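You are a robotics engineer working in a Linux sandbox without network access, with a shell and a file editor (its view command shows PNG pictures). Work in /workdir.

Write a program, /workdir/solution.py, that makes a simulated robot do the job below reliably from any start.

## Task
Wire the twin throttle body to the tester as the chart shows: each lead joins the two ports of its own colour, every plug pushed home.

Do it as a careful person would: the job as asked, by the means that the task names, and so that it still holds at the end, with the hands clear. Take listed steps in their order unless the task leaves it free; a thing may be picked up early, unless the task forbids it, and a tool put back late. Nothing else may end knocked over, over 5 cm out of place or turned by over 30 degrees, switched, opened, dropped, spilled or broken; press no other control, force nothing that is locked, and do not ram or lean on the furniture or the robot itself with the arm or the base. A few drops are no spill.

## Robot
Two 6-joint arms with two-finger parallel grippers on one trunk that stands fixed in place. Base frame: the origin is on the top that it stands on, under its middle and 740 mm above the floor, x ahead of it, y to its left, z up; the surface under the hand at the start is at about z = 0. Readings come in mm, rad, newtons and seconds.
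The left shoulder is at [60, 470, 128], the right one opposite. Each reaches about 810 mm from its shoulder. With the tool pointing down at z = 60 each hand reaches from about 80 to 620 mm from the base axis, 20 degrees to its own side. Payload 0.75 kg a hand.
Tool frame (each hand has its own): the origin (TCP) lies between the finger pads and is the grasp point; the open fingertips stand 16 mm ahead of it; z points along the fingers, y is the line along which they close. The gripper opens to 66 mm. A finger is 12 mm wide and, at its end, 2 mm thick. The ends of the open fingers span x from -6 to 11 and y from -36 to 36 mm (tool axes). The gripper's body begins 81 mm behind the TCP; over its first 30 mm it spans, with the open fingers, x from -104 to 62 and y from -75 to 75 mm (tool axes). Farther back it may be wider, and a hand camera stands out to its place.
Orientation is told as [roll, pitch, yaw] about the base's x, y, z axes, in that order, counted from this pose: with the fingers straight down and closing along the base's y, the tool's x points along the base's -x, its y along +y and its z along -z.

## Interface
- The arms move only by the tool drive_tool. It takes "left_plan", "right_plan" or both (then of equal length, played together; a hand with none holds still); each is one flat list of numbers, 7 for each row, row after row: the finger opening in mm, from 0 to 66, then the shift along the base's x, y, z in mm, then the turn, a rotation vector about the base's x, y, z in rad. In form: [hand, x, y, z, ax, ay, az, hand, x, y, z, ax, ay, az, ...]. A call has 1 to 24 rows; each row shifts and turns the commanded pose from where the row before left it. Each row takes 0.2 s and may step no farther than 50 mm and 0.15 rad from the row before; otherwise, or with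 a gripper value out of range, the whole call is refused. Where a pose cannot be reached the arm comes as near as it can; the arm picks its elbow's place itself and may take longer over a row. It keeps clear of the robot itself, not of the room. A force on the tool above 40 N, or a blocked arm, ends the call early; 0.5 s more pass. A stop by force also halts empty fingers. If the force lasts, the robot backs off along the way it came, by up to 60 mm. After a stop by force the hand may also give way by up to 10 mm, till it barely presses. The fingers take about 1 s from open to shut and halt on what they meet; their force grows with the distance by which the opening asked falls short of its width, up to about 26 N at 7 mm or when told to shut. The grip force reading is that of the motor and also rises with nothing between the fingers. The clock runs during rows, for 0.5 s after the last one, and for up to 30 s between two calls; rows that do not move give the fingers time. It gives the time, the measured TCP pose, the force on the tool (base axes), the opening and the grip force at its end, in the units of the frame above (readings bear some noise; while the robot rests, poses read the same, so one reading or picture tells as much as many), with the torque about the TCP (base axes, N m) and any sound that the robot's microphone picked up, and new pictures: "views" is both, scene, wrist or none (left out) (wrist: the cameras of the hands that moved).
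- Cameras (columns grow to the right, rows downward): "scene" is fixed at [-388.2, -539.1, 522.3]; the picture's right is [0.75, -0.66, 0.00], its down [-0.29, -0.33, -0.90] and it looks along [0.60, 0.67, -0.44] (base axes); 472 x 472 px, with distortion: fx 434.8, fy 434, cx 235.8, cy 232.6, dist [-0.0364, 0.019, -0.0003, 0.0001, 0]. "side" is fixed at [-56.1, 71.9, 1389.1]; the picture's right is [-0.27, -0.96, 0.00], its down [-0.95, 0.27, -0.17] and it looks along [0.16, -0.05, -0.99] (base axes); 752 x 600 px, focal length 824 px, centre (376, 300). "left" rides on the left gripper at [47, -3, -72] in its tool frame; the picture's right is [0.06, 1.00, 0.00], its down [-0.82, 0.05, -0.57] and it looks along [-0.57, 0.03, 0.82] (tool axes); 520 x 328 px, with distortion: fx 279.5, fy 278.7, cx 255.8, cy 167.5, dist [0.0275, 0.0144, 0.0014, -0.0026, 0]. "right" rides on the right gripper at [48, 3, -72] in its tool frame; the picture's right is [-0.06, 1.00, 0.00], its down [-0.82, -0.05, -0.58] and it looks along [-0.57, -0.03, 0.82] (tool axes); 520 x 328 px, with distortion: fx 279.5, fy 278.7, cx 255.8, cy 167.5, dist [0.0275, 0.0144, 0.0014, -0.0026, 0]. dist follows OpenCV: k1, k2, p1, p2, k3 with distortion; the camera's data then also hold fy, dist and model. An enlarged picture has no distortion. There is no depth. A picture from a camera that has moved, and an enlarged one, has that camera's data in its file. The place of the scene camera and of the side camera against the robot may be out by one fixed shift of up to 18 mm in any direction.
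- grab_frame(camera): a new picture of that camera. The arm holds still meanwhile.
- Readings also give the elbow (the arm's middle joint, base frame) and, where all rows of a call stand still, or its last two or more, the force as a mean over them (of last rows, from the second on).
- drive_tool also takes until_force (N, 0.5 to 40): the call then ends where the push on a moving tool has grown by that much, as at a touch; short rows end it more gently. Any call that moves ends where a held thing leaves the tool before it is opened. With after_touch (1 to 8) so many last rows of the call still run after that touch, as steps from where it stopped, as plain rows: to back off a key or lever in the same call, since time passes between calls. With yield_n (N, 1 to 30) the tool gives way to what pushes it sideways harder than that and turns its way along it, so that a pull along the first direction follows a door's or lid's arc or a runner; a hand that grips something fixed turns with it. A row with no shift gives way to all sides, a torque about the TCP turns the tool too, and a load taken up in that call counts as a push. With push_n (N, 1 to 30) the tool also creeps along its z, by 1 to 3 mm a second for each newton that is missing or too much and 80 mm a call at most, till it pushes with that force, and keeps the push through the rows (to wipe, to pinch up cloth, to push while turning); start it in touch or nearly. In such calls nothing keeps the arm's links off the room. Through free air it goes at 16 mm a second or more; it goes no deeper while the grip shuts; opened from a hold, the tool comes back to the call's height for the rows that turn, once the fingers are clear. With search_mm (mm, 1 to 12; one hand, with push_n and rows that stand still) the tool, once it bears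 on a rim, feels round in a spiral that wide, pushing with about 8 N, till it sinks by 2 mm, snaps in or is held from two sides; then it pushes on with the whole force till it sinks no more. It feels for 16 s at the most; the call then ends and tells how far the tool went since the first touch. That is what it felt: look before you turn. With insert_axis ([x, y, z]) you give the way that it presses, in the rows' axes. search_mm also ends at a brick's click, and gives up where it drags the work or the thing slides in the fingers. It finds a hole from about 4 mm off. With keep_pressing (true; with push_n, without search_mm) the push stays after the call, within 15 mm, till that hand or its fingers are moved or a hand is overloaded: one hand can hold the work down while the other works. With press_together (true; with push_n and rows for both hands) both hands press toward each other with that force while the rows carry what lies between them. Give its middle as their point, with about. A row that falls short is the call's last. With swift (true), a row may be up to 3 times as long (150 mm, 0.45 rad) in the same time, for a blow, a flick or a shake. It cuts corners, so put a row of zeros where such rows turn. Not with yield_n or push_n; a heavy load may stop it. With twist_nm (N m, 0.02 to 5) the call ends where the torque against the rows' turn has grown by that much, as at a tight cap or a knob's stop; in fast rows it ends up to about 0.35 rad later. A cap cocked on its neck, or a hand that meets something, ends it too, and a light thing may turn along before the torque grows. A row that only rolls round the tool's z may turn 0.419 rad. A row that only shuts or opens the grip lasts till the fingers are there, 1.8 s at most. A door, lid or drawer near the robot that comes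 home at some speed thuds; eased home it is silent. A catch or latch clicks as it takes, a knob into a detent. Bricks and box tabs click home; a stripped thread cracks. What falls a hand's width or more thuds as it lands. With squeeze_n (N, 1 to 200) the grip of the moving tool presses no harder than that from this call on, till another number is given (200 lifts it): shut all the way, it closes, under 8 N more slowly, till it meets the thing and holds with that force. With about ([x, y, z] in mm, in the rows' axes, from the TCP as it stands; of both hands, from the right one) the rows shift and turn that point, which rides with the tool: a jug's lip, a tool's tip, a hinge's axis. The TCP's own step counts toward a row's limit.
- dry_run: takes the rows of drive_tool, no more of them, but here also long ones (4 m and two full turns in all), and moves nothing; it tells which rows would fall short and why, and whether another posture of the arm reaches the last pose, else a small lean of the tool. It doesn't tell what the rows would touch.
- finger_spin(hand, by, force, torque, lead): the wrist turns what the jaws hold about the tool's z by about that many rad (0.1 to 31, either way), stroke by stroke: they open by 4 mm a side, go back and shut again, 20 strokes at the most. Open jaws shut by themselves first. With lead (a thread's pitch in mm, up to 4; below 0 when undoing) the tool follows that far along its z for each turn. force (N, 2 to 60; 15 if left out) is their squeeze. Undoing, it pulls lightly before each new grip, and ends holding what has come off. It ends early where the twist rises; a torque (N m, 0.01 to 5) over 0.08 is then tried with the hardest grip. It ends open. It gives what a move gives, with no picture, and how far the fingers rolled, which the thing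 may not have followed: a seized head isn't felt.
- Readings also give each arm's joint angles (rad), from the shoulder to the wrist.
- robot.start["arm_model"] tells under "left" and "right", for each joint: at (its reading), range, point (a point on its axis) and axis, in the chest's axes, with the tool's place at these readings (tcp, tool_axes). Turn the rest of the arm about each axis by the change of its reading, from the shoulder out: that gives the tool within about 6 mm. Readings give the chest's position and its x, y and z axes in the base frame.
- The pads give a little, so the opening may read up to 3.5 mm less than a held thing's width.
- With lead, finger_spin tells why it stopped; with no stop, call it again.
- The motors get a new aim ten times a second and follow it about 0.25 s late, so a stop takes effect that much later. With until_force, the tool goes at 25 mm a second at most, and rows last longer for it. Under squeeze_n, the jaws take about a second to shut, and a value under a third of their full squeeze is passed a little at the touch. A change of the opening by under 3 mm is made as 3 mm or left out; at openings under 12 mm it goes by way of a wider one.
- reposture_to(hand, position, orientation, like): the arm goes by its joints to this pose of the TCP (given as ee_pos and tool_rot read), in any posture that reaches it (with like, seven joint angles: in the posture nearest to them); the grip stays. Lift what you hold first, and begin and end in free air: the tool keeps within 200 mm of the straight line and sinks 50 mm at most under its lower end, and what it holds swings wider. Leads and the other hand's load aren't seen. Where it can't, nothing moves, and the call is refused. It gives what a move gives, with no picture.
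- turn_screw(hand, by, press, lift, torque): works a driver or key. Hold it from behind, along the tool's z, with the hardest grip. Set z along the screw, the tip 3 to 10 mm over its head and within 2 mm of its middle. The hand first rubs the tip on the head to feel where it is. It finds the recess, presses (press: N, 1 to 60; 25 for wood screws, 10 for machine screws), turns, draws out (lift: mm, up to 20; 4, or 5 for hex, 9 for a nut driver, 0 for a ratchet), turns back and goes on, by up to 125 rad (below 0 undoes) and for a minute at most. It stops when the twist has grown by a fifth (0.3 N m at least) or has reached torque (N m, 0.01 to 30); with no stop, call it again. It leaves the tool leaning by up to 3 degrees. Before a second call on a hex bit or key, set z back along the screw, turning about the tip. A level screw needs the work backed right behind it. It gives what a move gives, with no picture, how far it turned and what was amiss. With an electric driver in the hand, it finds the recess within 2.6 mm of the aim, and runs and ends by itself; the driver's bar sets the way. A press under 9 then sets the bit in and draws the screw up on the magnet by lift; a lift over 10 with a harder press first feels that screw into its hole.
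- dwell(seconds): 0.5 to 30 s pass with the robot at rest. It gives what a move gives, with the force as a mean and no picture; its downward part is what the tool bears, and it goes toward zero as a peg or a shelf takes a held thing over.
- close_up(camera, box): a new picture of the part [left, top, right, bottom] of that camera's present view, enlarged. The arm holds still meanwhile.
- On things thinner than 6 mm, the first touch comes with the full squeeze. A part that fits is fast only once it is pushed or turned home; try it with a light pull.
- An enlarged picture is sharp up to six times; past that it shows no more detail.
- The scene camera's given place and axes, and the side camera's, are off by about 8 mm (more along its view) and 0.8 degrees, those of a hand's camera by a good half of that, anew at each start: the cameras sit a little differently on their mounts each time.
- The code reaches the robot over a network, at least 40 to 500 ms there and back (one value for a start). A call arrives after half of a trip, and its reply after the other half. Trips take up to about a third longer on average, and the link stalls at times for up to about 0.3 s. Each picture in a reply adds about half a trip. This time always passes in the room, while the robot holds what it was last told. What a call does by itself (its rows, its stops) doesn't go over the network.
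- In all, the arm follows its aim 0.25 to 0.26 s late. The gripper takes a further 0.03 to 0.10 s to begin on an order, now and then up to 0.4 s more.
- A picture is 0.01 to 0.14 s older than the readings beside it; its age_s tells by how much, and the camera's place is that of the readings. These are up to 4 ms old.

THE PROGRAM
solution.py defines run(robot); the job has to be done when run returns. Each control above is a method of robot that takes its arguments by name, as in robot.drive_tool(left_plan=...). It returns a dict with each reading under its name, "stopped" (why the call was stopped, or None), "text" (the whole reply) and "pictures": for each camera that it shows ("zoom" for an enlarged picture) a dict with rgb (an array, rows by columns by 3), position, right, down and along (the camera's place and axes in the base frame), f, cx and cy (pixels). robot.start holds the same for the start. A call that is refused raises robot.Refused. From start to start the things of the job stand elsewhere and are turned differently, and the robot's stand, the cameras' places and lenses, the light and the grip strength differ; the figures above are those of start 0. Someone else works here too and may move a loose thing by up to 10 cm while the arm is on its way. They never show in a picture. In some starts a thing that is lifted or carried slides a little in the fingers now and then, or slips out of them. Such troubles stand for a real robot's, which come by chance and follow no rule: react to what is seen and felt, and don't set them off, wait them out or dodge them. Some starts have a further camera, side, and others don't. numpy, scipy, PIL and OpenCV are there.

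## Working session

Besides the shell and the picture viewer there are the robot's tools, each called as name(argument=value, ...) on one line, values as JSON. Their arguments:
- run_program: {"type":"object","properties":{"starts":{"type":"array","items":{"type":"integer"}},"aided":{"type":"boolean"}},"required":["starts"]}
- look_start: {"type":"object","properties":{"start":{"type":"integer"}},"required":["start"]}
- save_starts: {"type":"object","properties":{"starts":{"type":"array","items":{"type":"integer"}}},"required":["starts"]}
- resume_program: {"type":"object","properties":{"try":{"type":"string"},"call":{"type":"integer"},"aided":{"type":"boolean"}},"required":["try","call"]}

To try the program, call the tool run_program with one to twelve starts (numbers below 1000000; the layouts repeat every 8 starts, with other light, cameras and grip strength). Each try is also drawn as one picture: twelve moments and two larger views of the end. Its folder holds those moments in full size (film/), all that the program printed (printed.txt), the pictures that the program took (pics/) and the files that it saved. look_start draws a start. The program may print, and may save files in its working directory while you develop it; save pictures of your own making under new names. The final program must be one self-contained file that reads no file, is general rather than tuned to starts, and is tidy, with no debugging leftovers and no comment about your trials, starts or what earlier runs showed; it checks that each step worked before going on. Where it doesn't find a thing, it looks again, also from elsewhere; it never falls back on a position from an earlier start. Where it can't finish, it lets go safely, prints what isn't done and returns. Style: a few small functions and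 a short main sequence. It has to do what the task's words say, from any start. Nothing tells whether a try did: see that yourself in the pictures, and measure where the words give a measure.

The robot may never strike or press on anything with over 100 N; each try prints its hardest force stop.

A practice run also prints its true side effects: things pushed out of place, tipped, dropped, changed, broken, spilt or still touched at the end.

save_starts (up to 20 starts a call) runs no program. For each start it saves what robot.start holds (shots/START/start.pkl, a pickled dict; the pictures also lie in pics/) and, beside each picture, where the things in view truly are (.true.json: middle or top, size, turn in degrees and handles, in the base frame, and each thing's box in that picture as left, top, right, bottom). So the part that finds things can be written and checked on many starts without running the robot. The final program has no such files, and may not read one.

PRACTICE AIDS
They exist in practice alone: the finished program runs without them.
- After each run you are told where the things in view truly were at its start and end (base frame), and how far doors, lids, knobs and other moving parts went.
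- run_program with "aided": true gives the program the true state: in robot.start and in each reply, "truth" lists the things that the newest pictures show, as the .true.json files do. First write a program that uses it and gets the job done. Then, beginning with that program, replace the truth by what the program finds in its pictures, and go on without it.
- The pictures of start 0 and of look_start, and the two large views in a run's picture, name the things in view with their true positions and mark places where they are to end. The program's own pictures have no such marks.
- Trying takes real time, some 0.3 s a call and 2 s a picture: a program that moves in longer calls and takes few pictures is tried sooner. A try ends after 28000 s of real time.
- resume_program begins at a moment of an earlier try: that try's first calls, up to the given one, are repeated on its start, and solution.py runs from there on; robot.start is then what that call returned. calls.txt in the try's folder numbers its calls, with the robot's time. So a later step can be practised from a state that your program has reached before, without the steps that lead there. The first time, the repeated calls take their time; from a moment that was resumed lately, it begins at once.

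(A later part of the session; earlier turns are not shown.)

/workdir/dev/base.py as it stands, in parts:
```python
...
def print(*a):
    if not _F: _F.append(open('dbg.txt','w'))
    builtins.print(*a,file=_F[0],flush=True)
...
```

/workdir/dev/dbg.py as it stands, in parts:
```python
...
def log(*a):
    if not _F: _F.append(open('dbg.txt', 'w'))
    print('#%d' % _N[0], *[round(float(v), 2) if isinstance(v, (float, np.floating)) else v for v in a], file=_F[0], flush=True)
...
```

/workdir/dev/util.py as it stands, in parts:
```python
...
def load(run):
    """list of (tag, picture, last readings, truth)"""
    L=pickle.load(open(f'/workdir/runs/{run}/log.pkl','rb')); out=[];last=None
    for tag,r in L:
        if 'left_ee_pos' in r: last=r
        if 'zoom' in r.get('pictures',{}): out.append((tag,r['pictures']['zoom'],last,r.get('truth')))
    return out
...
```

```bash
cd /workdir/dev && cat arm.py && cat job.py && cat dbg.py
```

```text
JOINTS = [0, 1, 3, 4, 5, 6]
PLAY = np.array([3.0, 8.0, 5.0, 3.0, 2.0, 4.0]) / 1000
STIFFNESS = np.array([75.0, 300.0, 290.0, 66.0, 150.0, 20.0])

def hand(pitch=0.0, yaw=0.0, roll=0.0): return euler(roll, -pitch, yaw) @ FINGERS_DOWN

class Setback(Exception):
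    pass

class Arm:
    def __init__(self, robot, side):
        self.robot, self.side, self.sign = robot, side, 1 if side == "left" else -1
        model, chest = robot.start["arm_model"][side], np.array(robot.start["chest position"])
        self.zero = np.array(model["at"])[JOINTS]
        self.pivots, self.axes = np.array(model["point"])[JOINTS] + chest, unit(np.array(model["axis"])[JOINTS])
        self.tool = np.array(model["tcp"]) + chest, turn(rotvec(np.array(model["tool_axes"]).T))
        self.offsets, self.lead, self.camera, self.opening = np.zeros(6), np.zeros(6), np.zeros(3), 66
        self.read(robot.start)
        self.lens = View(robot.start["pictures"][side])
        self.lens.eye, self.lens.axes = (self.lens.eye - self.p) @ self.R, self.lens.axes @ self.R

    def forward(self, q):
        R, t, axes, pivots = np.eye(3), np.zeros(3), [], []
        for axis, pivot, r in zip(self.axes, self.pivots, turn(self.axes * (q - self.zero)[:, None])):
            axes.append(R @ axis)
            pivots.append(R @ pivot + t)
            R, t = R @ r, t + R @ (pivot - r @ pivot)
        p = R @ self.tool[0] + t
        return p, R @ self.tool[1], np.c_[np.cross(axes, p - pivots), axes].T

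    def inverse(self, p, R, q):
        for _ in range(40):
            p1, R1, J = self.forward(q)
            step = np.linalg.solve(J, np.r_[p - p1, rotvec(R @ R1.T)])
            q = q + step / max(1, abs(step).max() / 0.3)
            if abs(step).max() < 1e-6:
                return q

    def read(self, reply):
        self.reply, get = reply, lambda name: np.array(reply[f"{self.side}_{name}"])
        self.q = self.inverse(get("ee_pos"), euler(*get("tool_rot")) @ FINGERS_DOWN, get("joint angles")[JOINTS])
        self.gap, self.force, self.torque = get("finger_gap"), get("ft_force"), get("ft_torque")
        self.p, self.R, self.J = self.forward(self.q + self.offsets)

    def give(self, force, torque):
        return self.J.T @ np.r_[force / 1000, torque] / STIFFNESS

    def drive(self, *aims, pace=30.0, **options):
        rows, last = [], self.q + self.lead
        for aim in aims:
            for stop in ((last + aim) / 2, aim) if abs(aim - last)[5] > 2.5 else (aim,):
                (p0, R0, _), (p1, R1, _) = self.forward(last), self.forward(stop)
                way, last = np.r_[p1 - p0, rotvec(R1 @ R0.T)], stop
                n = int(max(norm(way[:3]) / pace, norm(way[3:]) / 0.14)) + 1
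                rows += [[self.opening, *(way / n)]] * n
        for i in range(0, len(rows), 24):
            self.read(self.robot.drive_tool(**{self.side + "_plan": np.ravel(rows[i:i + 24]).tolist()}, **options))
            if self.reply["stopped"]:
                self.lead = np.zeros(6)
                raise Setback(self.reply["stopped"])
        self.lead = last - self.q

    def joints_for(self, p, R):
        q = self.inverse(np.array(p, float), R, self.zero)
        if q is None or q[2] < 0.3:
            raise Setback(f"the {self.side} arm doesn't reach {np.round(p)}")
        q[5] = np.clip((q[5] - self.offsets[5] + np.pi) % (2 * np.pi) - np.pi, -3, 3) + self.offsets[5]
        return q - self.offsets

    def move(self, p, R, within=None, pace=30.0):
        goal = self.joints_for(p, R)
        for _ in range(4 if within else 1):
            self.drive(goal + PLAY * np.sign(goal - self.q) * (abs(goal - self.q) > 0.001), pace=pace)
            self.lead = np.clip(self.lead, -PLAY, PLAY)
            if within and norm(self.p - p) < within:
                break

    def grip(self, opening):
        self.opening = opening
        self.drive(*[self.q + self.lead] * 3)

    def place_view(self, view):
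        view.eye, view.axes = self.p + self.R @ self.lens.eye, self.lens.axes @ self.R.T
        return view

    def look(self, points=None):
        size = np.array(self.lens.rgb.shape[1::-1])
        box = [0, 0, *size]
        if points is not None:
            px = self.lens.project((np.array(points) - self.p) @ self.R)
            box = [*np.clip(px.min(0), 0, size - 40), *np.clip(px.max(0), 40, size)]
        picture = self.robot.close_up(camera=self.side, box=[int(v) for v in box])["pictures"]["zoom"]
        return self.place_view(View(picture))

SURVEY = [((170, 270, 300), -0.25, 0), ((210, 70, 300), -0.25, 0), ((200, 160, 280), 0.2, 0), ((240, 40, 200), 0.5, 0),
          ((170, 90, 150), 0.1, 0.3), ((170, 230, 150), 0.1, -0.3), ((240, 250, 200), 0.5, 0)]
def park(arm):
    if arm.p[2] < 120:
        arm.move([arm.p[0], arm.p[1] + 10 * arm.sign, 135], arm.R)
    arm.opening = 66
    arm.move([190, 330 * arm.sign, 320], hand(-0.15, -np.pi / 2 * arm.sign), pace=45)

def survey(arm):
    shots = []
    for (x, y, z), pitch, yaw in SURVEY:
        arm.move([x, y * arm.sign, z], hand(pitch, yaw * arm.sign), pace=45)
        shots.append((arm.q, arm.p, arm.R, arm.look()))
    error = camera_error([s[3] for s in shots], *shots[0][1:3])
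    log('camera', error)
    arm.lens.eye = arm.lens.eye + error
    sights = []
    for q, p, R, view in shots:
        view.eye = view.eye + R @ error
        for name, panel in PANELS.items():
            sights += [(arm, q, unit(at - view.eye) @ R, (name, k), at) for k, at, _, fit, _ in find_ports(view, panel) if fit > 0.8]
        plugs = [plug for plug in find_plugs(view) if plug.score > 0.85]
        for colour in COLOURS:
            pair = sorted((plug for plug in plugs if plug.colour == colour), key=lambda plug: plug.p[1])
            for k, plug in enumerate(pair if len(pair) == 2 else []):
                plug.p, plug.F, _ = fit_outline(view, plug_outline, plug.p, plug.F, slack=(4, 0.05))
                sights.append((arm, q, unit(plug.middle - view.eye) @ R, (colour, k), plug.middle))
    park(arm)
    return sights

def adjust(arms, sights):
    marks = sorted({s[3] for s in sights if s[3][0] in COLOURS})
    def places(x):
        out = {m: np.r_[xy, 8] for m, xy in zip(marks, x[18:].reshape(-1, 2))}
        for name, (px, py, yaw) in zip(PANELS, x[12:18].reshape(2, 3)):
            out.update({(name, k): [px, py, 55] + euler(0, 0, yaw)[:, 1] * 45 * (2 - k) for k in range(5)})
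        return out
    def misses(x):
        at, out, poses = places(x), [], {}
        for arm, q, ray, mark, _ in sights:
            if id(q) not in poses:
                poses[id(q)] = arm.forward(q + x[:12].reshape(2, 6)[arms.index(arm)])
            p, R, _ = poses[id(q)]
            out.append((at[mark] - p - R @ arm.lens.eye, R @ ray))
        out = np.array(out)
        return np.r_[np.cross(out[:, 0], out[:, 1]).ravel(), x[:12] / np.tile([.015, .015, .015, .04, .04, .04], 2)]
    guess = lambda keep: np.median([s[4][:2] + [0, 45 * (s[3][1] - 2) * (s[3][0] in PANELS)] for s in sights if keep(s[3])], 0)
    x = np.concatenate([np.zeros(12)] + [[*guess(lambda m: m[0] == n), 0] for n in PANELS] + [guess(lambda m: m == k) for k in marks])
    for loss in ("soft_l1", "cauchy"):
        o = least_squares(misses, x, loss=loss, f_scale=2.0, x_scale="jac"); x = o.x
    r = norm(o.fun[:-12].reshape(-1, 3), axis=1)
    log('adjust', len(sights), np.percentile(r, [50, 90, 100]), np.degrees(x[:12]), x[12:18] * [1, 1, 57.3, 1, 1, 57.3])
    for arm, offsets in zip(arms, x[:12].reshape(2, 6)):
        arm.offsets = offsets
        arm.read(arm.reply)
    at = places(x)
    return [Port(n, c, at[n, k], euler(0, 0, yaw), arms[int(at[n, k][1] < 0)]) for n, yaw in zip(PANELS, x[[14, 17]]) for k, c in enumerate(PANELS[n]["order"])]

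@dataclass(eq=False)
class Port:
    panel: str
    colour: str
    p: np.ndarray
    F: np.ndarray
    arm: Arm
    state: str = "empty"
    setbacks: int = 0

FINGER_OUTLINE = [(x * (6 + 0.1 * s), y * (16 + 0.42 * s), 16 - s) for s in (0, 20, 40, 55, 75, 97) for x in (-1, 1) for y in (-1, 1)]
HAND_OUTLINE = np.vstack([FINGER_OUTLINE, grid((-104, -75, -45, 62), (-24, 24), (-81,))])

def around(p, F, xs, r):
    return p + grid(xs, (-r, r), (0,)) @ F.T

def clearance(points, ports):
    """Distance of each point from the panels, the plugs in them and the robot's mast."""
    boxes = [(ports[2].p, ports[2].F, (0, -115, -60), (110, 115, 30)), (ports[7].p, ports[7].F, (0, -128, -60), (120, 128, 53)),
             (np.zeros(3), np.eye(3), (-40, -35, 0), (35, 35, 500))]
    boxes += [(port.p, port.F, (-40, -8, -8), (0, 8, 8)) for port in ports if port.state != "empty"]
    return np.min([np.maximum(low - (points - p) @ F, (points - p) @ F - high).max(-1) for p, F, low, high in boxes], 0)

def loose_plugs(view, ports, colours=COLOURS):
    def in_the_open(plug):
        line_of_sight = plug.middle + np.outer(np.arange(0, 150, 4), unit(view.eye - plug.middle))
        return clearance(line_of_sight, ports).min() > 2
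    return [plug for plug in find_plugs(view, colours) if in_the_open(plug)]

def scan(arms, ports):
    views = [arm.look() for arm in arms]
    for v in views: keep('scan', view=v)
    plugs = []
    for plug in sorted((plug for view in views for plug in loose_plugs(view, ports)), key=lambda plug: -plug.score):
        if all(norm(plug.middle - other.middle) > 22 for other in plugs if other.colour == plug.colour):
            plugs.append(plug)
    log('scan', ' '.join('%s(%d,%d,%d)%.2f' % (g.colour[0], *g.middle[:2], np.degrees(heading(g.F)), g.score) for g in plugs))
    return views, plugs

def covers(port, ports, spot):
    """How much the lead would be in the way over a spot of the table once it hangs from this port."""
    across = next(other.p - port.p for other in ports if other.colour == port.colour and other is not port) @ port.F[:, 1] / 2
    t = np.linspace(0, 1, 20)
    lead = np.c_[-20 - (np.sqrt(225 ** 2 - across ** 2) + 20) * np.sin(t * np.pi / 2), across * t ** 3]
    gaps = norm(lead - ((spot - port.p) @ port.F)[:2], axis=1)
    return ((2 - t) * np.exp(-(gaps / 35) ** 2)).max()

def next_job(plugs, ports):
    leads = []
    for colour in COLOURS:
        empty = [port for port in ports if port.colour == colour and port.state == "empty"]
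        ends = sorted([plug for plug in plugs if plug.colour == colour][:len(empty)], key=lambda plug: -plug.middle[1])
        leads += [list(zip(ends, empty))] if ends else []
    if not leads:
        raise Setback("no loose plug is in view")
    def cost(first, second):
        spots = [second[0].middle] + ([] if reaches(second[1].arm, second[0], ports) else [np.array([170, 0, 8])])
        return sum(covers(first[1], ports, spot) for spot in spots) + first[1].setbacks
    table = [[sum(cost(a, b) for a in first for b in second) + 3 * len(first) for second in leads] for first in leads]
    order = min(permutations(range(len(leads))), key=lambda o: sum(table[a][b] for i, a in enumerate(o) for b in o[i + 1:]))
    lead = leads[order[0]]
    log('order', [leads[i][0][0].colour for i in order])
    return min(lead, key=lambda job: sum(covers(job[1], ports, o[0].middle) for o in lead if o is not job) + norm(job[0].p - job[1].p) / 300 + job[1].setbacks)

def grasp_point(plug, R, back=0.0, behind=20.0):
    return plug.p - behind * plug.F[:, 0] - (11.5 + back) * R[:, 2]

def grasp_turn(plug, ports):
    """The hand's orientation over a plug: nearly upright, leaning away from what stands near."""
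    def cost(lean):
        R = hand(lean[0], heading(plug.F), lean[1])
        room = clearance(grasp_point(plug, R) + HAND_OUTLINE @ R.T, ports).min()
        return max(10 - room, 0) + 10 * abs(lean[0] - 0.2) + 25 * abs(lean[1])
    pitch, roll = min(product((-0.2, 0, 0.1, 0.2, 0.35, 0.5), (-0.25, -0.12, 0, 0.12, 0.25)), key=cost)
    return hand(pitch, heading(plug.F), roll)

def reaches(arm, plug, ports):
    R = grasp_turn(plug, ports)
    try:
        arm.joints_for(grasp_point(plug, R, 90) - [0, 15 * arm.sign, 0], R)
    except Setback:
        return False
    return True

def refit(view, plug, slack=(6, 0.1)):
    """Corrects a plug's pose from a near picture; tells whether the plug was made out."""
    best = plug.p, plug.F, 0.55
    for shift in grid((0, -3, 3, -6, 6, -9, 9), (0, -3, 3), (0,)):
        best = max(best, fit_outline(view, plug_outline, plug.p + plug.F @ shift, plug.F, slack), key=lambda fit: fit[2])
        if best[2] > 0.8:
            break
    plug.p, plug.F, plug.score = best
    keep('plug', view=view, p=plug.p, F=plug.F)
    return plug.score > 0.55

def sight(arm, plug, ports):
    R = grasp_turn(plug, ports)
    arm.opening = 40
    arm.move(grasp_point(plug, R, 90), R, pace=45)
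    view = arm.look(around(plug.middle, plug.F, (-70, 70), 70)); keep('gaze', view=view)
    near = [other for other in loose_plugs(view, ports, [plug.colour]) if norm(other.middle - plug.middle) < 45]
    log('gaze', plug.middle, [(g.middle, round(float(g.score), 2)) for g in near])
    if not near:
        raise Setback(f"the {plug.colour} plug isn't where it was seen")
    plug = max(near, key=lambda other: other.score - norm(other.middle - plug.middle) / 100)
    refit(view, plug, (3, 0.05))
    return plug

def take(arm, plug, R_of, behind=20.0):
    arm.opening = 28
    for back, within in ((35, 4), (14, 1.5), (0, 1.2)):
        R = R_of(plug)
        arm.move(grasp_point(plug, R, back, behind), R, within, pace=20)
        refit(arm.look(around(plug.p, plug.F, (-55, 20), 22)), plug)
        log('take', back, plug.p, np.degrees([heading(plug.F), plug.F[2, 0]]), plug.score, 'lean', R[:, 2], 'miss', arm.p - grasp_point(plug, R, back, behind), arm.force)
    arm.grip(0); log('gap', arm.gap)
    arm.held = (plug.p - arm.p) @ arm.R * [1, 0, 1], arm.R.T @ plug.F

def pick(arm, plug, ports):
    plug = sight(arm, plug, ports)
    take(arm, plug, lambda plug: grasp_turn(plug, ports))
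    if not 12 < arm.gap < 17:
        arm.held = None
        raise Setback("bad grip")
    arm.move(arm.p - 85 * arm.R[:, 2], arm.R, pace=20)
    if arm.p[0] > 235:
        arm.move([225, *arm.p[1:]], arm.R)
    see_held(arm, plug)
    return plug

def held_pose(arm):
    return arm.p + arm.R @ arm.held[0], arm.R @ arm.held[1]

def see_held(arm, plug, also=np.empty((0, 3))):
    if arm.gap < 12:
        arm.held = None
        raise Setback("the plug slipped out")
    plug.p, plug.F = held_pose(arm)
    view = arm.look(np.r_[around(plug.p, plug.F, (-48, 20), 14), also])
    if not refit(view, plug, (4, 0.15)):
        raise Setback("the held plug isn't made out")
    arm.held = (plug.p - arm.p) @ arm.R, arm.R.T @ plug.F
    log('held', arm.held[0], arm.held[1][:, 0] * 57.3, plug.score, arm.gap)
    return view

def carry_pose(arm, p, F):
    axis = arm.held[1][:, 0]
    side = unit(np.array([0, 1, 0]) - axis[1] * axis)
    R = F @ np.array([axis, side, np.cross(axis, side)])
    return p - R @ arm.held[0], R

def line_up(arm, plug, port):
    arm.move(*carry_pose(arm, port.p + port.F @ [-45, 0, 40], port.F))
    p0 = port.p
    for k, off in enumerate(([-32, 0, -2], [-22, 0, 0], [-16, 0, 0], [-13, 0, 0], [-9, 0, 0])):
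        arm.move(*carry_pose(arm, port.p + port.F @ off, port.F), within=2 if k == 0 else None, pace=15)
        view = see_held(arm, plug, around(port.p + [0, 0, 18], port.F, (15,), 20))
        p1, F1, fit = fit_outline(view, PANELS[port.panel]["outline"], port.p, port.F, (3 if k < 2 else 1, 0.02), (3, 2, 1.2, .8, .6) if k == 0 else (1.5, 1, .6, .6)); keep('port', view=view, p=p1, F=F1, name=port.panel)
        log('port', p1 - p0, np.degrees(rotvec(F1 @ port.F.T)), fit, 'plug at', (plug.p - p1) @ port.F, 'F', arm.force)
        if fit > 0.55:
            port.p = p1

def depth(arm, port):
    return (held_pose(arm)[0] - port.p) @ port.F[:, 0]

def pressing(arm, port, force):
    push = force * port.F[:, 0]
    goal = arm.joints_for(*carry_pose(arm, port.p + port.F[:, 0] * depth(arm, port), port.F))
    return goal + arm.give(push, np.cross(arm.R @ arm.held[0] / 1000, push))

def push_home(arm, port):
    for force in (7, 13, 17, 20, 23, 26, 29, 32, 35):
        try:
            arm.drive(*[pressing(arm, port, min(force, 18))] * 2, *[pressing(arm, port, force)] * 2, pace=48)
        except Setback:
            pass
        snapped = "snap" in arm.reply["text"]
        log('push', force, (held_pose(arm)[0] - port.p) @ port.F, arm.force, snapped)
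        if snapped or not -10.8 < depth(arm, port) < 2:
            break
    arm.drive(pressing(arm, port, 0))
    arm.held = None
    arm.grip(26)
    log('PUSHED', port.panel, port.colour, force, snapped)
    return snapped

def inspect(arm, port):
    plug = Plug(port.colour, port.p, port.F)
    view = arm.look(around(port.p, port.F, (-55, 40), 22))
    seen = refit(view, plug)
    p, F, fit = fit_outline(view, PANELS[port.panel]["outline"], port.p, port.F, (2, 0.02)); keep('port', view=view, p=p, F=F, name=port.panel)
    log('inspect', port.panel, port.colour, (plug.p - port.p) @ port.F, (plug.p - p) @ port.F, plug.score, fit)
    port.state = "empty" if not seen else "home" if (plug.p - port.p) @ port.F[:, 0] > -3 else "seated"

def free_spot(arms, views, ports, plugs):
    spots = grid(range(130, 231, 10), range(-70, 71, 10), (8,))
    patch = grid(range(-24, 25, 4), range(-20, 21, 4), (0,))
    bare = np.mean([sample(colour_masks(view.rgb)[0]["table"], view.project(spots[:, None] + patch)).mean(1) for view in views], 0)
    cost = -5 * bare + abs(spots[:, 1]) / 200 + abs(spots[:, 0] - 180) / 400
    cost += [sum(covers(port, ports, spot) for port in ports if port.state != "empty") + sum(3 * np.exp(-(norm(plug.middle - spot) / 35) ** 2) for plug in plugs) for spot in spots]
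    log('spot', spots[cost.argmin()], cost.min())
    return spots[cost.argmin()]

def set_down(arm, plug, spot):
    plug.p, plug.F = spot + [15, 0, 0], np.eye(3)
    for height in (80, 5):
        arm.move(*carry_pose(arm, plug.p + [0, 0, height], plug.F), pace=25)
    arm.held = None
    arm.grip(28)

def clear_away(arm):
    if arm.held:
        arm.move([min(arm.p[0], 200), arm.p[1], 25], arm.R, pace=15)
        arm.held = None
    if arm.opening < 26:
        arm.grip(26)
    if arm.p[2] < 110:
        arm.move(arm.p - arm.R[:, 2] * (120 - arm.p[2]), arm.R)
    park(arm)

def wire_next(arms, ports):
    views, plugs = scan(arms, ports)
    plug, port = next_job(plugs, ports)
    log('JOB', plug.colour, plug.middle, port.panel, port.arm.side)
    port.setbacks += 1
    if not reaches(port.arm, plug, ports):
        helper = arms[1 - arms.index(port.arm)]
        spot = free_spot(arms, views, ports, [other for other in plugs if other is not plug])
        plug = pick(helper, plug, ports)
        set_down(helper, plug, spot)
        clear_away(helper)
    plug = pick(port.arm, plug, ports)
    line_up(port.arm, plug, port)
    push_home(port.arm, port)
    inspect(port.arm, port)

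def run(robot):
    arms = [Arm(robot, "left"), Arm(robot, "right")]
    for arm in arms: park(arm)
    ports = adjust(arms, survey(arms[0]) + survey(arms[1]))
    for _ in range(14):
        try:
            wire_next(arms, ports)
        except Setback as trouble:
            log('SETBACK', trouble)
        for arm in arms:
            if arm.p[2] < 280: clear_away(arm)
        if all(port.state != "empty" for port in ports):
            break
    scan(arms, ports)
    print(''.join(port.state[0] for port in ports))


import pickle as _pk, time as _time, traceback as _tb
np.set_printoptions(suppress=True, linewidth=220, precision=2)
_LOG, _F, _N = [], [], [0]
def log(*a):
    if not _F: _F.append(open('dbg.txt', 'w'))
    print('#%d' % _N[0], *[round(float(v), 2) if isinstance(v, (float, np.floating)) else v for v in a], file=_F[0], flush=True)
def keep(tag, **k):
    if 'view' in k:
        v = k['view']; k['view'] = dict(v.__dict__, rgb=v.rgb.astype(np.uint8)); k['view'].pop('masks', None)
    _LOG.append((_N[0], tag, k))
class _Proxy:
    def __init__(s, r): s._r = r; s.start = r.start; s.Refused = r.Refused
    def __getattr__(s, n):
        f = getattr(s._r, n)
        def g(**k):
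            r = f(**k); _N[0] += 1
            extra = [l for l in r['text'].split('\n') if not l.startswith(('left', 'right', 'chest', 'time', 'stops so')) and 'times; it has' not in l]
            if extra: log('TEXT', extra)
            _LOG.append((_N[0], n, dict(args=k, reply={a: b for a, b in r.items() if a not in ('pictures', 'text')})))
            s.truth = r.get('truth')
            return r
        return g
_run = run
def run(robot):
    t = _time.time()
    try: _run(_Proxy(robot))
    except Exception: log(_tb.format_exc()); print('CRASH', _tb.format_exc()[-300:])
    finally:
        log('real time', _time.time() - t); _pk.dump(_LOG, open('log.pkl', 'wb'))
```

```bash
cd /workdir && cat dev/mk.sh dev/show.py dev/pick.py dev/plan_test.py dev/util.py; ls runs shots pics | head -80
```

```text
cd /workdir/dev; cat vis.py arm.py job.py dbg.py > ../solution.py; python3 -m pyflakes ../solution.py 2>/dev/null | head; python3 -c "import ast;ast.parse(open('../solution.py').read())"
import sys
from util import *
from vis import *
def top(v,k=1.0,yc=0,z=5):
    xs,ys=np.arange(350,-40,-1/k),np.arange(yc+330,yc-330,-1/k)
    P=np.stack(np.broadcast_arrays(xs[:,None],ys,z),-1)
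    return cv2.remap(v.rgb,v.project(P).astype(np.float32),None,cv2.INTER_CUBIC).clip(0,255)[...,::-1].astype(np.uint8),ys
def scans(run,k=.55):
    S=[(n,asview(d['view'],View)) for n,tag,d in logs(run) if tag=='scan']; ims=[];lab=[]
    for (n,a),(_,b) in zip(S[::2],S[1::2]):
        yc={0:-25,3:-25,5:-25,1:-125,6:-125,7:-125,2:75,4:75}[int(run.split('start')[1])%8];A,ys=top(a,k,yc);B,_=top(b,k,yc); A[:,ys<0]=B[:,ys<0]; ims.append(A);lab.append(n)
    return ims,lab
if __name__=='__main__':
    run=sys.argv[1]
    if sys.argv[2]=='top':
        S=[scans(r,.45) for r in run.split(',')]; mont(sum((s[0] for s in S),[]),5,labels=sum((s[1] for s in S),[]))
    else:
        tags=sys.argv[2].split(','); a,b=(int(v) for v in sys.argv[3:5]) if len(sys.argv)>3 else (0,1e9)
        S=[(n,tag,d) for n,tag,d in logs(run) if 'view' in d and (tag in tags or tags==['all']) and a<=n<=b]
        k=float(sys.argv[5]) if len(sys.argv)>5 else 1
        ims=[]
        for n,tag,d in S:
            v=asview(d['view'],View); im=np.ascontiguousarray(v.rgb[...,::-1].astype(np.uint8))
            if 'p' in d:
                o=PANELS[d['name']]['outline'] if 'name' in d else plug_outline
                for q in v.project(d['p']+o((v.eye-d['p'])@d['F'])[:,:3]@d['F'].T): cv2.circle(im,tuple(int(x) for x in np.clip(q,-1e4,1e4)*16),14,(255,0,255),-1,cv2.LINE_AA,4)
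            ims.append(cv2.resize(im,None,fx=k,fy=k,interpolation=cv2.INTER_AREA))
        mont(ims,min(len(ims),int(2.9/k)),labels=[f'{n} {t}' for n,t,d in S])
import sys
from util import *
from vis import *
k=float(sys.argv[1]); ims=[];lab=[]
for spec in sys.argv[2:]:
    run,ns=spec.split(':'); L=logs(run)
    for n in ns.split(','):
        S=[(t,d) for m,t,d in L if m==int(n) and 'view' in d]
        if not S: print('none',run,n,[m for m,t,d in L if abs(m-int(n))<6 and 'view' in d]); continue
        v=asview(S[0][1]['view'],View); im=np.ascontiguousarray(v.rgb[...,::-1].astype(np.uint8))
        for t,d in S:
            if 'p' in d:
                o=PANELS[d['name']]['outline'] if 'name' in d else plug_outline
                for q in v.project(d['p']+o((v.eye-d['p'])@d['F'])[:,:3]@d['F'].T): cv2.circle(im,tuple(int(x) for x in np.clip(q,-1e4,1e4)*16),14,(255,0,255),-1,cv2.LINE_AA,4)
        ims.append(cv2.resize(im[:,100:420],None,fx=k,fy=k,interpolation=cv2.INTER_AREA)); lab.append(run[-3:]+' '+n)
mont(ims,min(len(ims),int(4.6/k)),labels=lab)
import sys,pickle,json,glob; sys.path.insert(0,'/workdir')
import solution as S
from solution import *
S.log=lambda *a: print(*a,end=' ')
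for s in range(8):
    class R: start=pickle.load(open(f'/workdir/shots/{s}/start.pkl','rb'))
    arms=[Arm(R,'left'),Arm(R,'right')]
    T=max(([t for t in json.load(open(f))['things'] if t['name']=='test plug'] for f in glob.glob(f'../shots/{s}/pics/*.true.json')),key=len)
    plugs=[]
    for i,t in enumerate(T):
        F=euler(0,0,np.radians((t['yaw']+180)%180-90)); plugs.append(Plug(['red','yellow','green','white','orange'][i//2],np.array(t['centre'])+15*F[:,0],F))
    yc={0:125,3:125,5:125,1:25,6:25,7:25,2:225,4:225}[s]
    ports=[Port(n,c,np.array([285,yc-300*j+45*(2-k),55.]),np.eye(3),arms[int(yc-300*j+45*(2-k)<0)]) for j,n in enumerate(PANELS) for k,c in enumerate(PANELS[n]['order'])]
    plug,port=next_job(plugs,ports); print(s,port.panel,[tuple((g.F.T@grasp_turn(g,ports)[:,2])[:2].round(1).tolist()) for g in plugs])
import pickle,glob,sys,cv2,numpy as np
sys.path.insert(0,'/workdir/dev')
from mont import mont
np.set_printoptions(suppress=True,linewidth=200,precision=2)
def load(run):
    """list of (tag, picture, last readings, truth)"""
    L=pickle.load(open(f'/workdir/runs/{run}/log.pkl','rb')); out=[];last=None
    for tag,r in L:
        if 'left_ee_pos' in r: last=r
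        if 'zoom' in r.get('pictures',{}): out.append((tag,r['pictures']['zoom'],last,r.get('truth')))
    return out
def bgr(p): return np.ascontiguousarray(p['rgb'][...,::-1])
def draw(view,dbgs,k=2,crop=True,pad=15):
    im=cv2.resize(view.rgb[...,::-1].astype(np.uint8),None,fx=k,fy=k,interpolation=cv2.INTER_CUBIC)
    for d in dbgs:
        for p,g in zip(d['px'],d['good']): cv2.circle(im,tuple(int(v) for v in (p*k+(k-1)/2)*16),16,(255,0,0) if g else (255,0,255),-1,cv2.LINE_AA,4)
    if crop:
        P=np.vstack([d['px'] for d in dbgs]);a=np.maximum((P.min(0)-pad)*k,0).astype(int);b=((P.max(0)+pad)*k).astype(int)
        im=im[a[1]:b[1],a[0]:b[0]]
    return im
def logs(run):
    return pickle.load(open(glob.glob(f'/workdir/runs/*{run}')[0]+'/log.pkl','rb'))
def asview(d,cls):
    v=cls.__new__(cls); v.__dict__.update(d); v.rgb=v.rgb.astype(np.float32); return v
pics:
m.png
m0.png
m1.png

runs:
002_start0
003_start0
003_start1
003_start2
004_start0
005_start0
006_start0
006_start1
006_start2
006_start3
006_start4
006_start5
006_start6
006_start7
007_start3
007_start4
008_start1
008_start6
009_start6
010_start6
011_start6
012_start6
013_start0
013_start2
013_start3
013_start6
014_start0

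shots:
0
1
10
11
12
13
14
15
2
3
4
5
6
7
8
9
```

View /workdir/start0/pics/000_side.png

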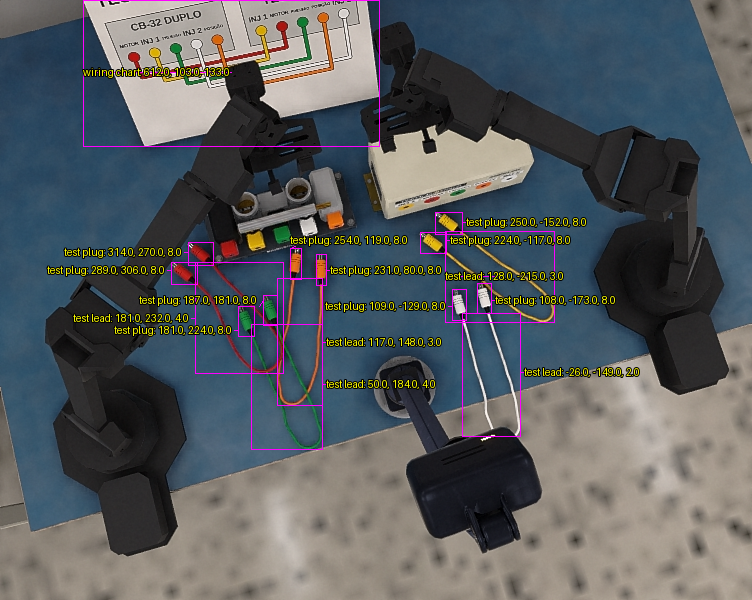

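```bash
cd /workdir/dev && cat > lay.py <<'EOF'
import json,glob,numpy as np
for s in range(16):
    T=max(([t for t in json.load(open(f))['things'] if t['name']=='test plug'] for f in glob.glob(f'../shots/{s}/pics/*.true.json')),key=len)
    yc={0:125,3:125,5:125,1:25,6:25,7:25,2:225,4:225}[s%8]
    print(s,'thr',yc,' '.join('%s(%d,%d,%d)'%('rygwo'[i//2],*t['centre'][:2],(t['yaw']+180)%180-90) for i,t in enumerate(T)))
EOF
python3 lay.py; python3 show.py 013_start0,013_start3 top
```

```text
0 thr 125 r(289,306,35) r(314,270,34) y(224,-117,36) y(250,-152,36) g(181,224,8) g(187,181,6) w(109,-129,-1) w(108,-173,-1) o(254,119,-22) o(231,80,-15)
1 thr 25 r(258,161,-19) r(244,120,-19) y(161,-203,8) y(153,-232,6) g(193,-18,31) g(217,-58,35) w(258,-266,-7) w(256,-306,-29) o(192,-113,5) o(189,-167,-3)
2 thr 225 r(252,295,6) r(256,252,6) y(215,-4,36) y(241,-40,36) g(203,193,11) g(209,154,10) w(165,-128,13) w(175,-171,11) o(190,93,-11) o(189,48,-11)
3 thr 125 r(218,240,-30) r(197,202,-30) y(154,-90,2) y(155,-134,2) g(235,129,-7) g(229,85,-7) w(110,-175,13) w(120,-218,13) o(257,-78,0) o(257,-122,0)
4 thr 225 r(195,292,26) r(200,248,25) y(139,105,-8) y(119,75,-1) g(253,201,8) g(253,160,4) w(218,-151,-7) w(213,-195,-7) o(241,71,-31) o(215,36,-30)
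5 thr 125 r(339,314,10) r(347,271,10) y(146,-83,31) y(169,-121,31) g(258,101,-1) g(257,62,-5) w(138,-184,30) w(160,-222,30) o(249,3,-27) o(213,-31,-34)
6 thr 25 r(248,108,-19) r(234,67,-19) y(164,-210,24) y(182,-250,24) g(196,-19,29) g(219,-49,25) w(104,-276,-6) w(99,-320,-6) o(253,-139,-3) o(255,-183,-5)
7 thr 25 r(250,148,-15) r(239,106,-15) y(137,-130,10) y(140,-185,5) g(169,4,26) g(188,-36,26) w(220,-304,-25) w(191,-334,-25) o(236,-138,15) o(247,-181,13)
8 thr 125 r(290,306,35) r(315,270,34) y(224,-117,36) y(250,-152,36) g(181,224,7) g(187,181,6) w(109,-129,-1) w(108,-173,-1) o(254,119,-22) o(232,80,-15)
9 thr 25 r(258,161,-19) r(244,120,-19) y(161,-203,8) y(153,-232,6) g(193,-18,31) g(217,-58,35) w(258,-266,-7) w(256,-306,-29) o(192,-113,5) o(189,-167,-3)
10 thr 225 r(252,295,6) r(256,252,6) y(215,-4,36) y(241,-40,36) g(203,193,11) g(209,154,10) w(165,-128,13) w(175,-171,11) o(190,93,-11) o(189,48,-11)
11 thr 125 r(219,240,-30) r(197,202,-30) y(153,-90,2) y(155,-134,2) g(235,129,-7) g(229,85,-7) w(110,-175,13) w(120,-218,13) o(257,-78,0) o(257,-122,0)
12 thr 225 r(195,292,26) r(200,248,25) y(139,105,-8) y(119,75,-1) g(253,201,8) g(253,160,4) w(218,-151,-7) w(213,-195,-7) o(241,71,-31) o(215,36,-30)
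13 thr 125 r(339,314,10) r(347,271,10) y(146,-83,31) y(169,-121,31) g(258,101,-1) g(257,62,-5) w(138,-184,30) w(160,-222,30) o(249,3,-27) o(213,-31,-34)
14 thr 25 r(248,108,-19) r(234,67,-19) y(164,-210,24) y(182,-251,24) g(196,-19,29) g(219,-49,25) w(103,-276,-6) w(99,-320,-6) o(253,-139,-3) o(255,-183,-5)
15 thr 25 r(250,148,-15) r(239,106,-15) y(137,-130,10) y(140,-185,5) g(169,4,26) g(188,-36,26) w(220,-304,-25) w(191,-334,-25) o(236,-138,15) o(247,-181,13)
```

View /workdir/pics/m.png

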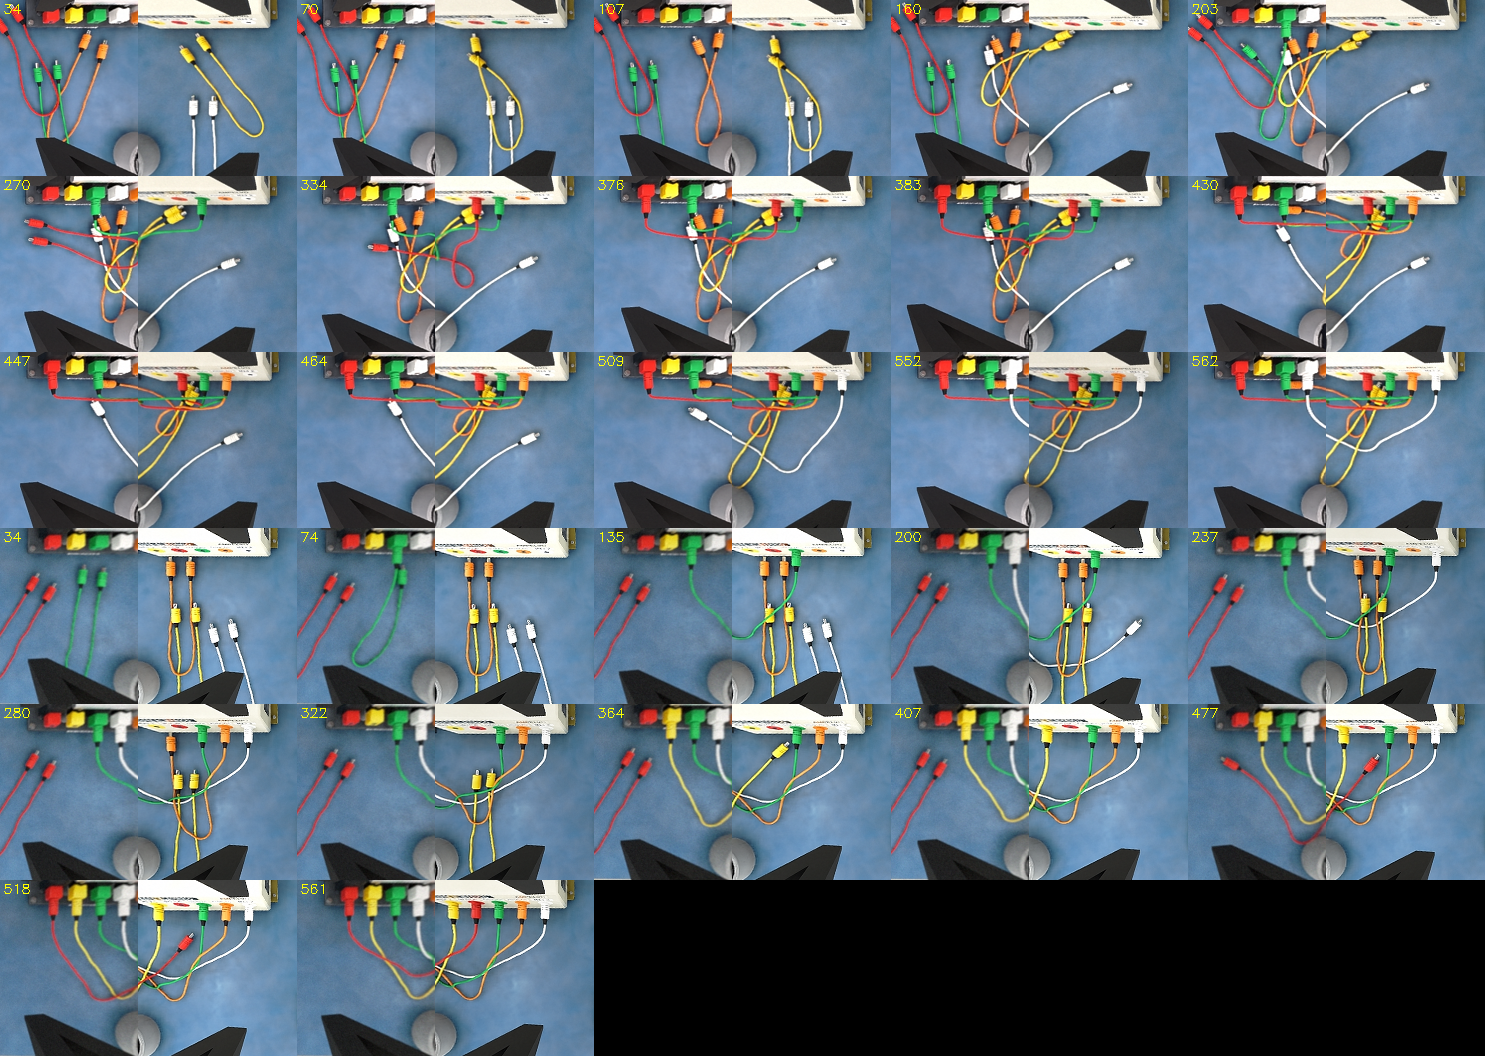

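```bash
cd /workdir/dev && grep -n "search_mm\|push_n" *.py old/* | cut -c1-260; cat exp5.py; grep -E "port |push |PUSHED|SETBACK" ../runs/013_start0/dbg.txt | head -40 | cut -c1-170; nproc
```

```text
def run(robot):
    np.set_printoptions(precision=1)
    arms = [Arm(robot, "left"), Arm(robot, "right")]
    park(arms[0]); arm = arms[1]
    arm.move([225, -85, 75], hand(.2))
    c = arm.q + arm.lead
    for j, n in ((0, 10), (1, 14), (2, 14), (3, 6), (4, 6)):
        out = []
        for s in [2] * n + [-2] * n:
            q0 = arm.q; c = c + np.eye(6)[j] * s / 1000
            arm.drive(c); out.append((arm.q - q0) * 1000)
        out = np.array(out); log(j, out[:, j], 'others', abs(np.delete(out, j, 1)).max(0))
    rng = np.random.default_rng(0)
    for mode in ('plain', 'hold', 'dither'):
        out = []
        for k in range(10):
            c1 = arm.joints_for(np.array([225, -85, 75]) + rng.normal(size=3) * 3, hand(.2))
            if mode == 'dither':
                arm.drive(*[c1 + np.array([6, 11, 9, 3, 2, 6]) / 1000 * a * (-1) ** i for i, a in enumerate(np.linspace(2, .6, 8))], c1, pace=50)
            else:
                arm.drive(*[c1 + PLAY * np.sign(c1 - arm.q)] * (1 if mode == 'plain' else 5))
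            out.append(np.r_[(arm.q - c1) * 1000, arm.p - arm.forward(c1)[0]])
        log(mode, np.mean(out, 0), np.std(out, 0))
#53 port [ 1.32 -3.47 -2.56] [ 0.   -0.07  0.03] 0.67 plug at [-35.52   3.86   7.79] F [0.3 1.4 1. ]
#55 port [ 3.14 -4.08 -4.39] [ 0.   -0.02 -0.05] 1.0 plug at [-22.55  -1.39  -1.98] F [-3.8 -6.4  0.1]
#57 port [ 2.61 -4.05 -4.42] [-0.    0.37 -0.02] 0.92 plug at [-15.15  -1.09  -3.16] F [-3.9 -6.9  0. ]
#59 port [ 2.08 -4.08 -4.3 ] [-0.    0.12 -0.02] 0.75 plug at [-13.51   1.02  -1.95] F [-2.7 -4.7 -1.1]
#61 port [ 2.11 -3.9  -4.27] [ 0.   -0.06 -0.14] 0.75 plug at [-12.32   0.86  -1.59] F [-6.7 -5.7 -2.3]
#62 push 7 [-12.1    0.64  -1.26] [-10.3  -1.   -1.7] False
#64 PUSHED tester yellow 7 False
#90 port [ 2.02  0.09 -2.56] [ 0.27 -0.65  0.13] 0.9 plug at [-33.54  -1.7    1.03] F [-0.1 -3.9  1.5]
#92 port [ 1.74  0.13 -2.37] [ 0.21 -0.6   0.06] 0.74 plug at [-21.87   2.28  -3.66] F [-3.   8.6 -0.7]
#94 port [ 1.54  0.08 -3.01] [ 0.28 -0.3   0.11] 0.71 plug at [-15.06   0.56  -0.16] F [-2.4  6.6 -0.9]
#96 port [ 2.15 -0.19 -2.77] [ 0.36 -0.52  0.07] 0.71 plug at [-12.42   0.39  -2.5 ] F [-2.7  6.2  0.3]
#98 port [ 2.24 -0.13 -2.58] [ 0.39 -0.42  0.15] 0.72 plug at [-11.82  -0.17  -1.36] F [-4.8  7.6 -2.2]
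#99 push 7 [-11.92  -0.61  -1.08] [-10.3   5.9  -1.6] False
#101 PUSHED throttle orange 7 False
#153 SETBACK the held plug isn't made out
#179 port [ 0.62 -0.61 -1.54] [ 0.43 -0.59  0.24] 0.98 plug at [-32.3   -0.38  -0.95] F [ 1.4 -6.   0.1]
#181 port [ 1.13  0.34 -1.68] [ 0.45 -0.7   0.41] 0.79 plug at [-23.53   3.04  -3.03] F [-3.7  6.1 -0.6]
#183 port [ 0.99  0.22 -1.95] [ 0.38 -0.6   0.28] 0.73 plug at [-16.74   1.15   0.11] F [-3.8  6.3 -0.3]
#185 port [ 1.02  0.08 -1.64] [ 0.59 -0.44  0.22] 0.84 plug at [-12.83  -0.69  -0.65] F [-4.1  7.   0.2]
#187 port [ 1.11  0.07 -1.77] [ 0.46 -0.31  0.18] 0.73 plug at [-10.2   -0.25   0.18] F [-4.6  6.5  1.1]
#188 push 7 [-8.16 -0.17  0.11] [-9.5  2.5 -1.2] False
#189 push 13 [-6.33 -0.04  0.72] [-13.4   1.5  -1.5] False
#190 push 17 [-5.72  0.01  0.72] [-19.7   4.9  -3.1] False
#191 push 20 [-5.23 -0.11  0.89] [-22.7   6.9  -3.2] False
#192 push 23 [-4.83 -0.16  1.18] [-24.7   3.   -2.4] False
#193 push 26 [-4.45 -0.35  1.44] [-29.3   4.7  -3. ] False
#194 push 29 [-0.63  0.76  1.26] [-0.2  1.1 -2.2] False
#195 push 32 [1.61 0.44 0.76] [-0.3  1.9 -3.5] True
#197 PUSHED throttle green 32 True
#247 port [ 0.1  -3.25 -2.19] [ 0.   -0.06 -0.07] 0.97 plug at [-31.19   1.91  -0.78] F [-0.1 -1.3 -3.3]
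#249 port [ 1.07 -2.56 -1.57] [-0.    0.12  0.03] 0.93 plug at [-24.7    0.86  -0.86] F [-3.8 -4.2  0. ]
#251 port [ 0.49 -3.46 -2.05] [-0.    0.27 -0.  ] 0.79 plug at [-16.43   0.37  -0.54] F [-3.6 -5.3  0.1]
#253 port [ 0.02 -3.56 -2.07] [-0.    0.22 -0.05] 0.68 plug at [-11.56   0.86  -0.82] F [-2.2 -1.6 -1.3]
#255 port [ 0.41 -3.43 -1.83] [ 0.   -0.03  0.27] 0.65 plug at [-9.59 -0.07 -0.23] F [-2.7 -2.2 -3.7]
#256 push 7 [-8.58 -0.08 -0.37] [-6.5  0.5 -4.2] False
#257 push 13 [-5.19 -0.05  0.31] [-10.9  -1.2  -4.5] False
#258 push 17 [-4.49 -0.26  0.58] [-18.6  -1.6  -5.1] False
#259 push 20 [-3.38 -0.12  0.56] [-21.7  -4.6  -2. ] False
#260 push 23 [-2.97 -0.09  0.56] [-22.6  -1.4  -1.2] False
#261 push 26 [-1.03 -0.35  1.11] [-25.6  -1.5  -4.1] False
2
```

```bash
cd /workdir/runs && grep -l search_mm */calls.txt; grep -h "search_mm" */calls.txt | cut -c1-300 | head; grep -h TEXT 0{07,08,09,10,11,12}*/dbg.txt | cut -c1-330 | sort | uniq | head -30; ls /workdir/dev/old
```

```text
#1 TEXT ['taken']
#10 TEXT ['stopped in row 1 (left hand): the arm was blocked; the commanded pose is now the measured one']
#100 TEXT ['stops so far: 2, the hardest at 48 N']
#102 TEXT ['stops so far: 2, the hardest at 48 N']
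#103 TEXT ['stops so far: 2, the hardest at 48 N']
#104 TEXT ['stops so far: 2, the hardest at 48 N']
#106 TEXT ['stops so far: 2, the hardest at 48 N']
#107 TEXT ['stops so far: 2, the hardest at 48 N']
#109 TEXT ['stops so far: 2, the hardest at 48 N']
#11 TEXT ['stopped in row 8 (left hand): the arm was blocked; the commanded pose is now the measured one']
#111 TEXT ['stops so far: 2, the hardest at 48 N']
#113 TEXT ['stops so far: 2, the hardest at 48 N']
#115 TEXT ['stops so far: 2, the hardest at 48 N']
#117 TEXT ['stops so far: 2, the hardest at 48 N']
#119 TEXT ['stops so far: 2, the hardest at 48 N']
#12 TEXT ['stopped in row 1 (left hand): the arm was blocked; the commanded pose is now the measured one']
#12 TEXT ['stopped in row 3 (left hand): the arm was blocked; the commanded pose is now the measured one']
#121 TEXT ['stops so far: 2, the hardest at 48 N']
#123 TEXT ['stops so far: 2, the hardest at 48 N']
#124 TEXT ['stops so far: 2, the hardest at 48 N']
#125 TEXT ['stops so far: 2, the hardest at 48 N']
#127 TEXT ['stops so far: 2, the hardest at 48 N']
#128 TEXT ['heard: snap', 'stops so far: 2, the hardest at 48 N']
#129 TEXT ['stops so far: 2, the hardest at 48 N']
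#13 TEXT ['stopped in row 8 (left hand): the arm was blocked; the commanded pose is now the measured one']
#131 TEXT ['stops so far: 3, the hardest at 48 N', 'stopped in row 5 (right hand): the arm was blocked; the commanded pose is now the measured one']
#132 TEXT ['stops so far: 4, the hardest at 48 N', 'stopped in row 13 (right hand): the arm was blocked; the commanded pose is now the measured one']
#133 TEXT ['stops so far: 5, the hardest at 48 N', 'stopped in row 13 (right hand): the arm was blocked; the commanded pose is now the measured one']
#135 TEXT ['stops so far: 5, the hardest at 48 N']
#137 TEXT ['stops so far: 5, the hardest at 48 N']
arm.py
exp1.py
vis.py
```

```bash
cd /workdir/dev && cat > q.py <<'EOF'
import pickle,glob
for f in sorted(glob.glob('../runs/0*/log.pkl')):
    try: L=pickle.load(open(f,'rb'))
    except Exception as e: continue
    c={}
    for e in L:
        if len(e)==3 and 'args' in e[2]:
            for k in e[2]['args']:
                if k not in ('left_plan','right_plan','camera','box'): c.setdefault(k,[]).append(e[0])
    if c: print(f,c)
EOF
python3 q.py; grep -h -B3 -A6 -i "search\|felt\|sank" ../runs/0{07,08}*/dbg.txt | cut -c1-250 | head -40; head -5 ../runs/013_start0/calls.txt; free -g; df -h /workdir | tail -1
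```

```text
../runs/009_start6/log.pkl {'until_force': [9], 'swift': [11], 'yield_n': [13], 'push_n': [16], 'insert_axis': [16], 'keep_pressing': [16], 'seconds': [17]}
../runs/011_start6/log.pkl {'swift': [10, 12, 14, 16, 18, 20, 22]}
1 3.1 s drive_tool
2 6.5 s drive_tool
3 9.8 s drive_tool
4 10.2 s close_up
5 12.3 s drive_tool
               total        used        free      shared  buff/cache   available
Mem:               3           0           3           0           0           3
Swap:              0           0           0
/dev/vda        252G  2.7G   79G   4% /
```

```bash
cd /workdir && sed -n 58,63p runs/013_start0/calls.txt && cat > solution.py <<'EOF'
import numpy as np
def run(robot):
    side='right' if robot.start['right_ee_pos'][2]<150 else 'left'
    print(robot.start[side+'_ee_pos'])
    for mm in (4,10):
        r=robot.drive_tool(**{side+'_plan':[0,0,0,0,0,0,0]*3},push_n=12,search_mm=mm,insert_axis=[1,0,0])
        print(r['time'],r[side+'_ee_pos'],r[side+'_ft_force'],[l for l in r['text'].split('\n') if not l.startswith(('left', 'right', 'chest', 'time'))])
EOF
```

```text
58 83.6 s drive_tool
59 84.0 s close_up
60 85.3 s drive_tool
61 85.7 s close_up
62 87.6 s drive_tool
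63 88.7 s drive_tool
```

resume_program(try="013_start0", call=60)

```text
start 0: the program ran to its end; ended at 118 s after 2 calls; force stops 0; side effects: twin yellow b is still touched; picture: runs/015_start0/film.png
truly, at the start (base frame, mm): test lead middle [181.0, 232.0, 4.0]; test plug middle [289.0, 306.0, 8.0], turned -55.0 degrees; test plug middle [314.0, 270.0, 8.0], turned -56.0 degrees; test lead middle [128.0, -215.0, 3.0]; test plug middle [224.0, -117.0, 8.0], turned -54.0 degrees; test plug middle [250.0, -152.0, 8.0], turned -54.0 degrees; test lead middle [50.0, 184.0, 4.0]; test plug middle [181.0, 224.0, 8.0], turned -82.0 degrees; test plug middle [187.0, 181.0, 8.0], turned -84.0 degrees; test lead middle [-26.0, -149.0, 2.0]; test plug middle [109.0, -129.0, 8.0], turned -91.0 degrees; test plug middle [108.0, -173.0, 8.0], turned -91.0 degrees; test lead middle [117.0, 148.0, 3.0]; test plug middle [254.0, 119.0, 8.0], turned -112.0 degrees; test plug middle [231.0, 80.0, 8.0], turned -105.0 degrees; wiring chart middle [612.0, 103.0, 133.0], turned -93.0 degrees
truly, at the end (base frame, mm): test lead middle [181.0, 232.0, 4.0]; test plug middle [289.0, 306.0, 8.0], turned -55.0 degrees; test plug middle [314.0, 270.0, 8.0], turned -56.0 degrees; test lead middle [122.0, -146.0, 32.0]; test plug middle [217.0, -107.0, 8.0], turned 136.0 degrees; test plug middle [259.0, -86.0, 69.0], turned -93.0 degrees; test lead middle [50.0, 184.0, 4.0]; test plug middle [181.0, 224.0, 8.0], turned -82.0 degrees; test plug middle [187.0, 181.0, 8.0], turned -84.0 degrees; test lead middle [-27.0, -149.0, 2.0]; test plug middle [109.0, -129.0, 8.0], turned -91.0 degrees; test plug middle [108.0, -173.0, 8.0], turned -90.0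 degrees; test lead middle [117.0, 148.0, 3.0]; test plug middle [254.0, 119.0, 8.0], turned -112.0 degrees; test plug middle [231.0, 80.0, 8.0], turned -105.0 degrees; wiring chart middle [612.0, 103.0, 133.0], turned -93.0 degrees
[256.8, -85.4, 66.9]
100.4 [258.6, -84.4, 80.6] [-8.5, -3.0, -4.9] ['the right tool went since the first touch: [1.5, 0.7, 12.0]']
117.9 [261.6, -86.4, 81.2] [-17.8, -3.2, 14.0] ['the right tool went since the first touch: [2.9, -2.3, -0.2]']
```

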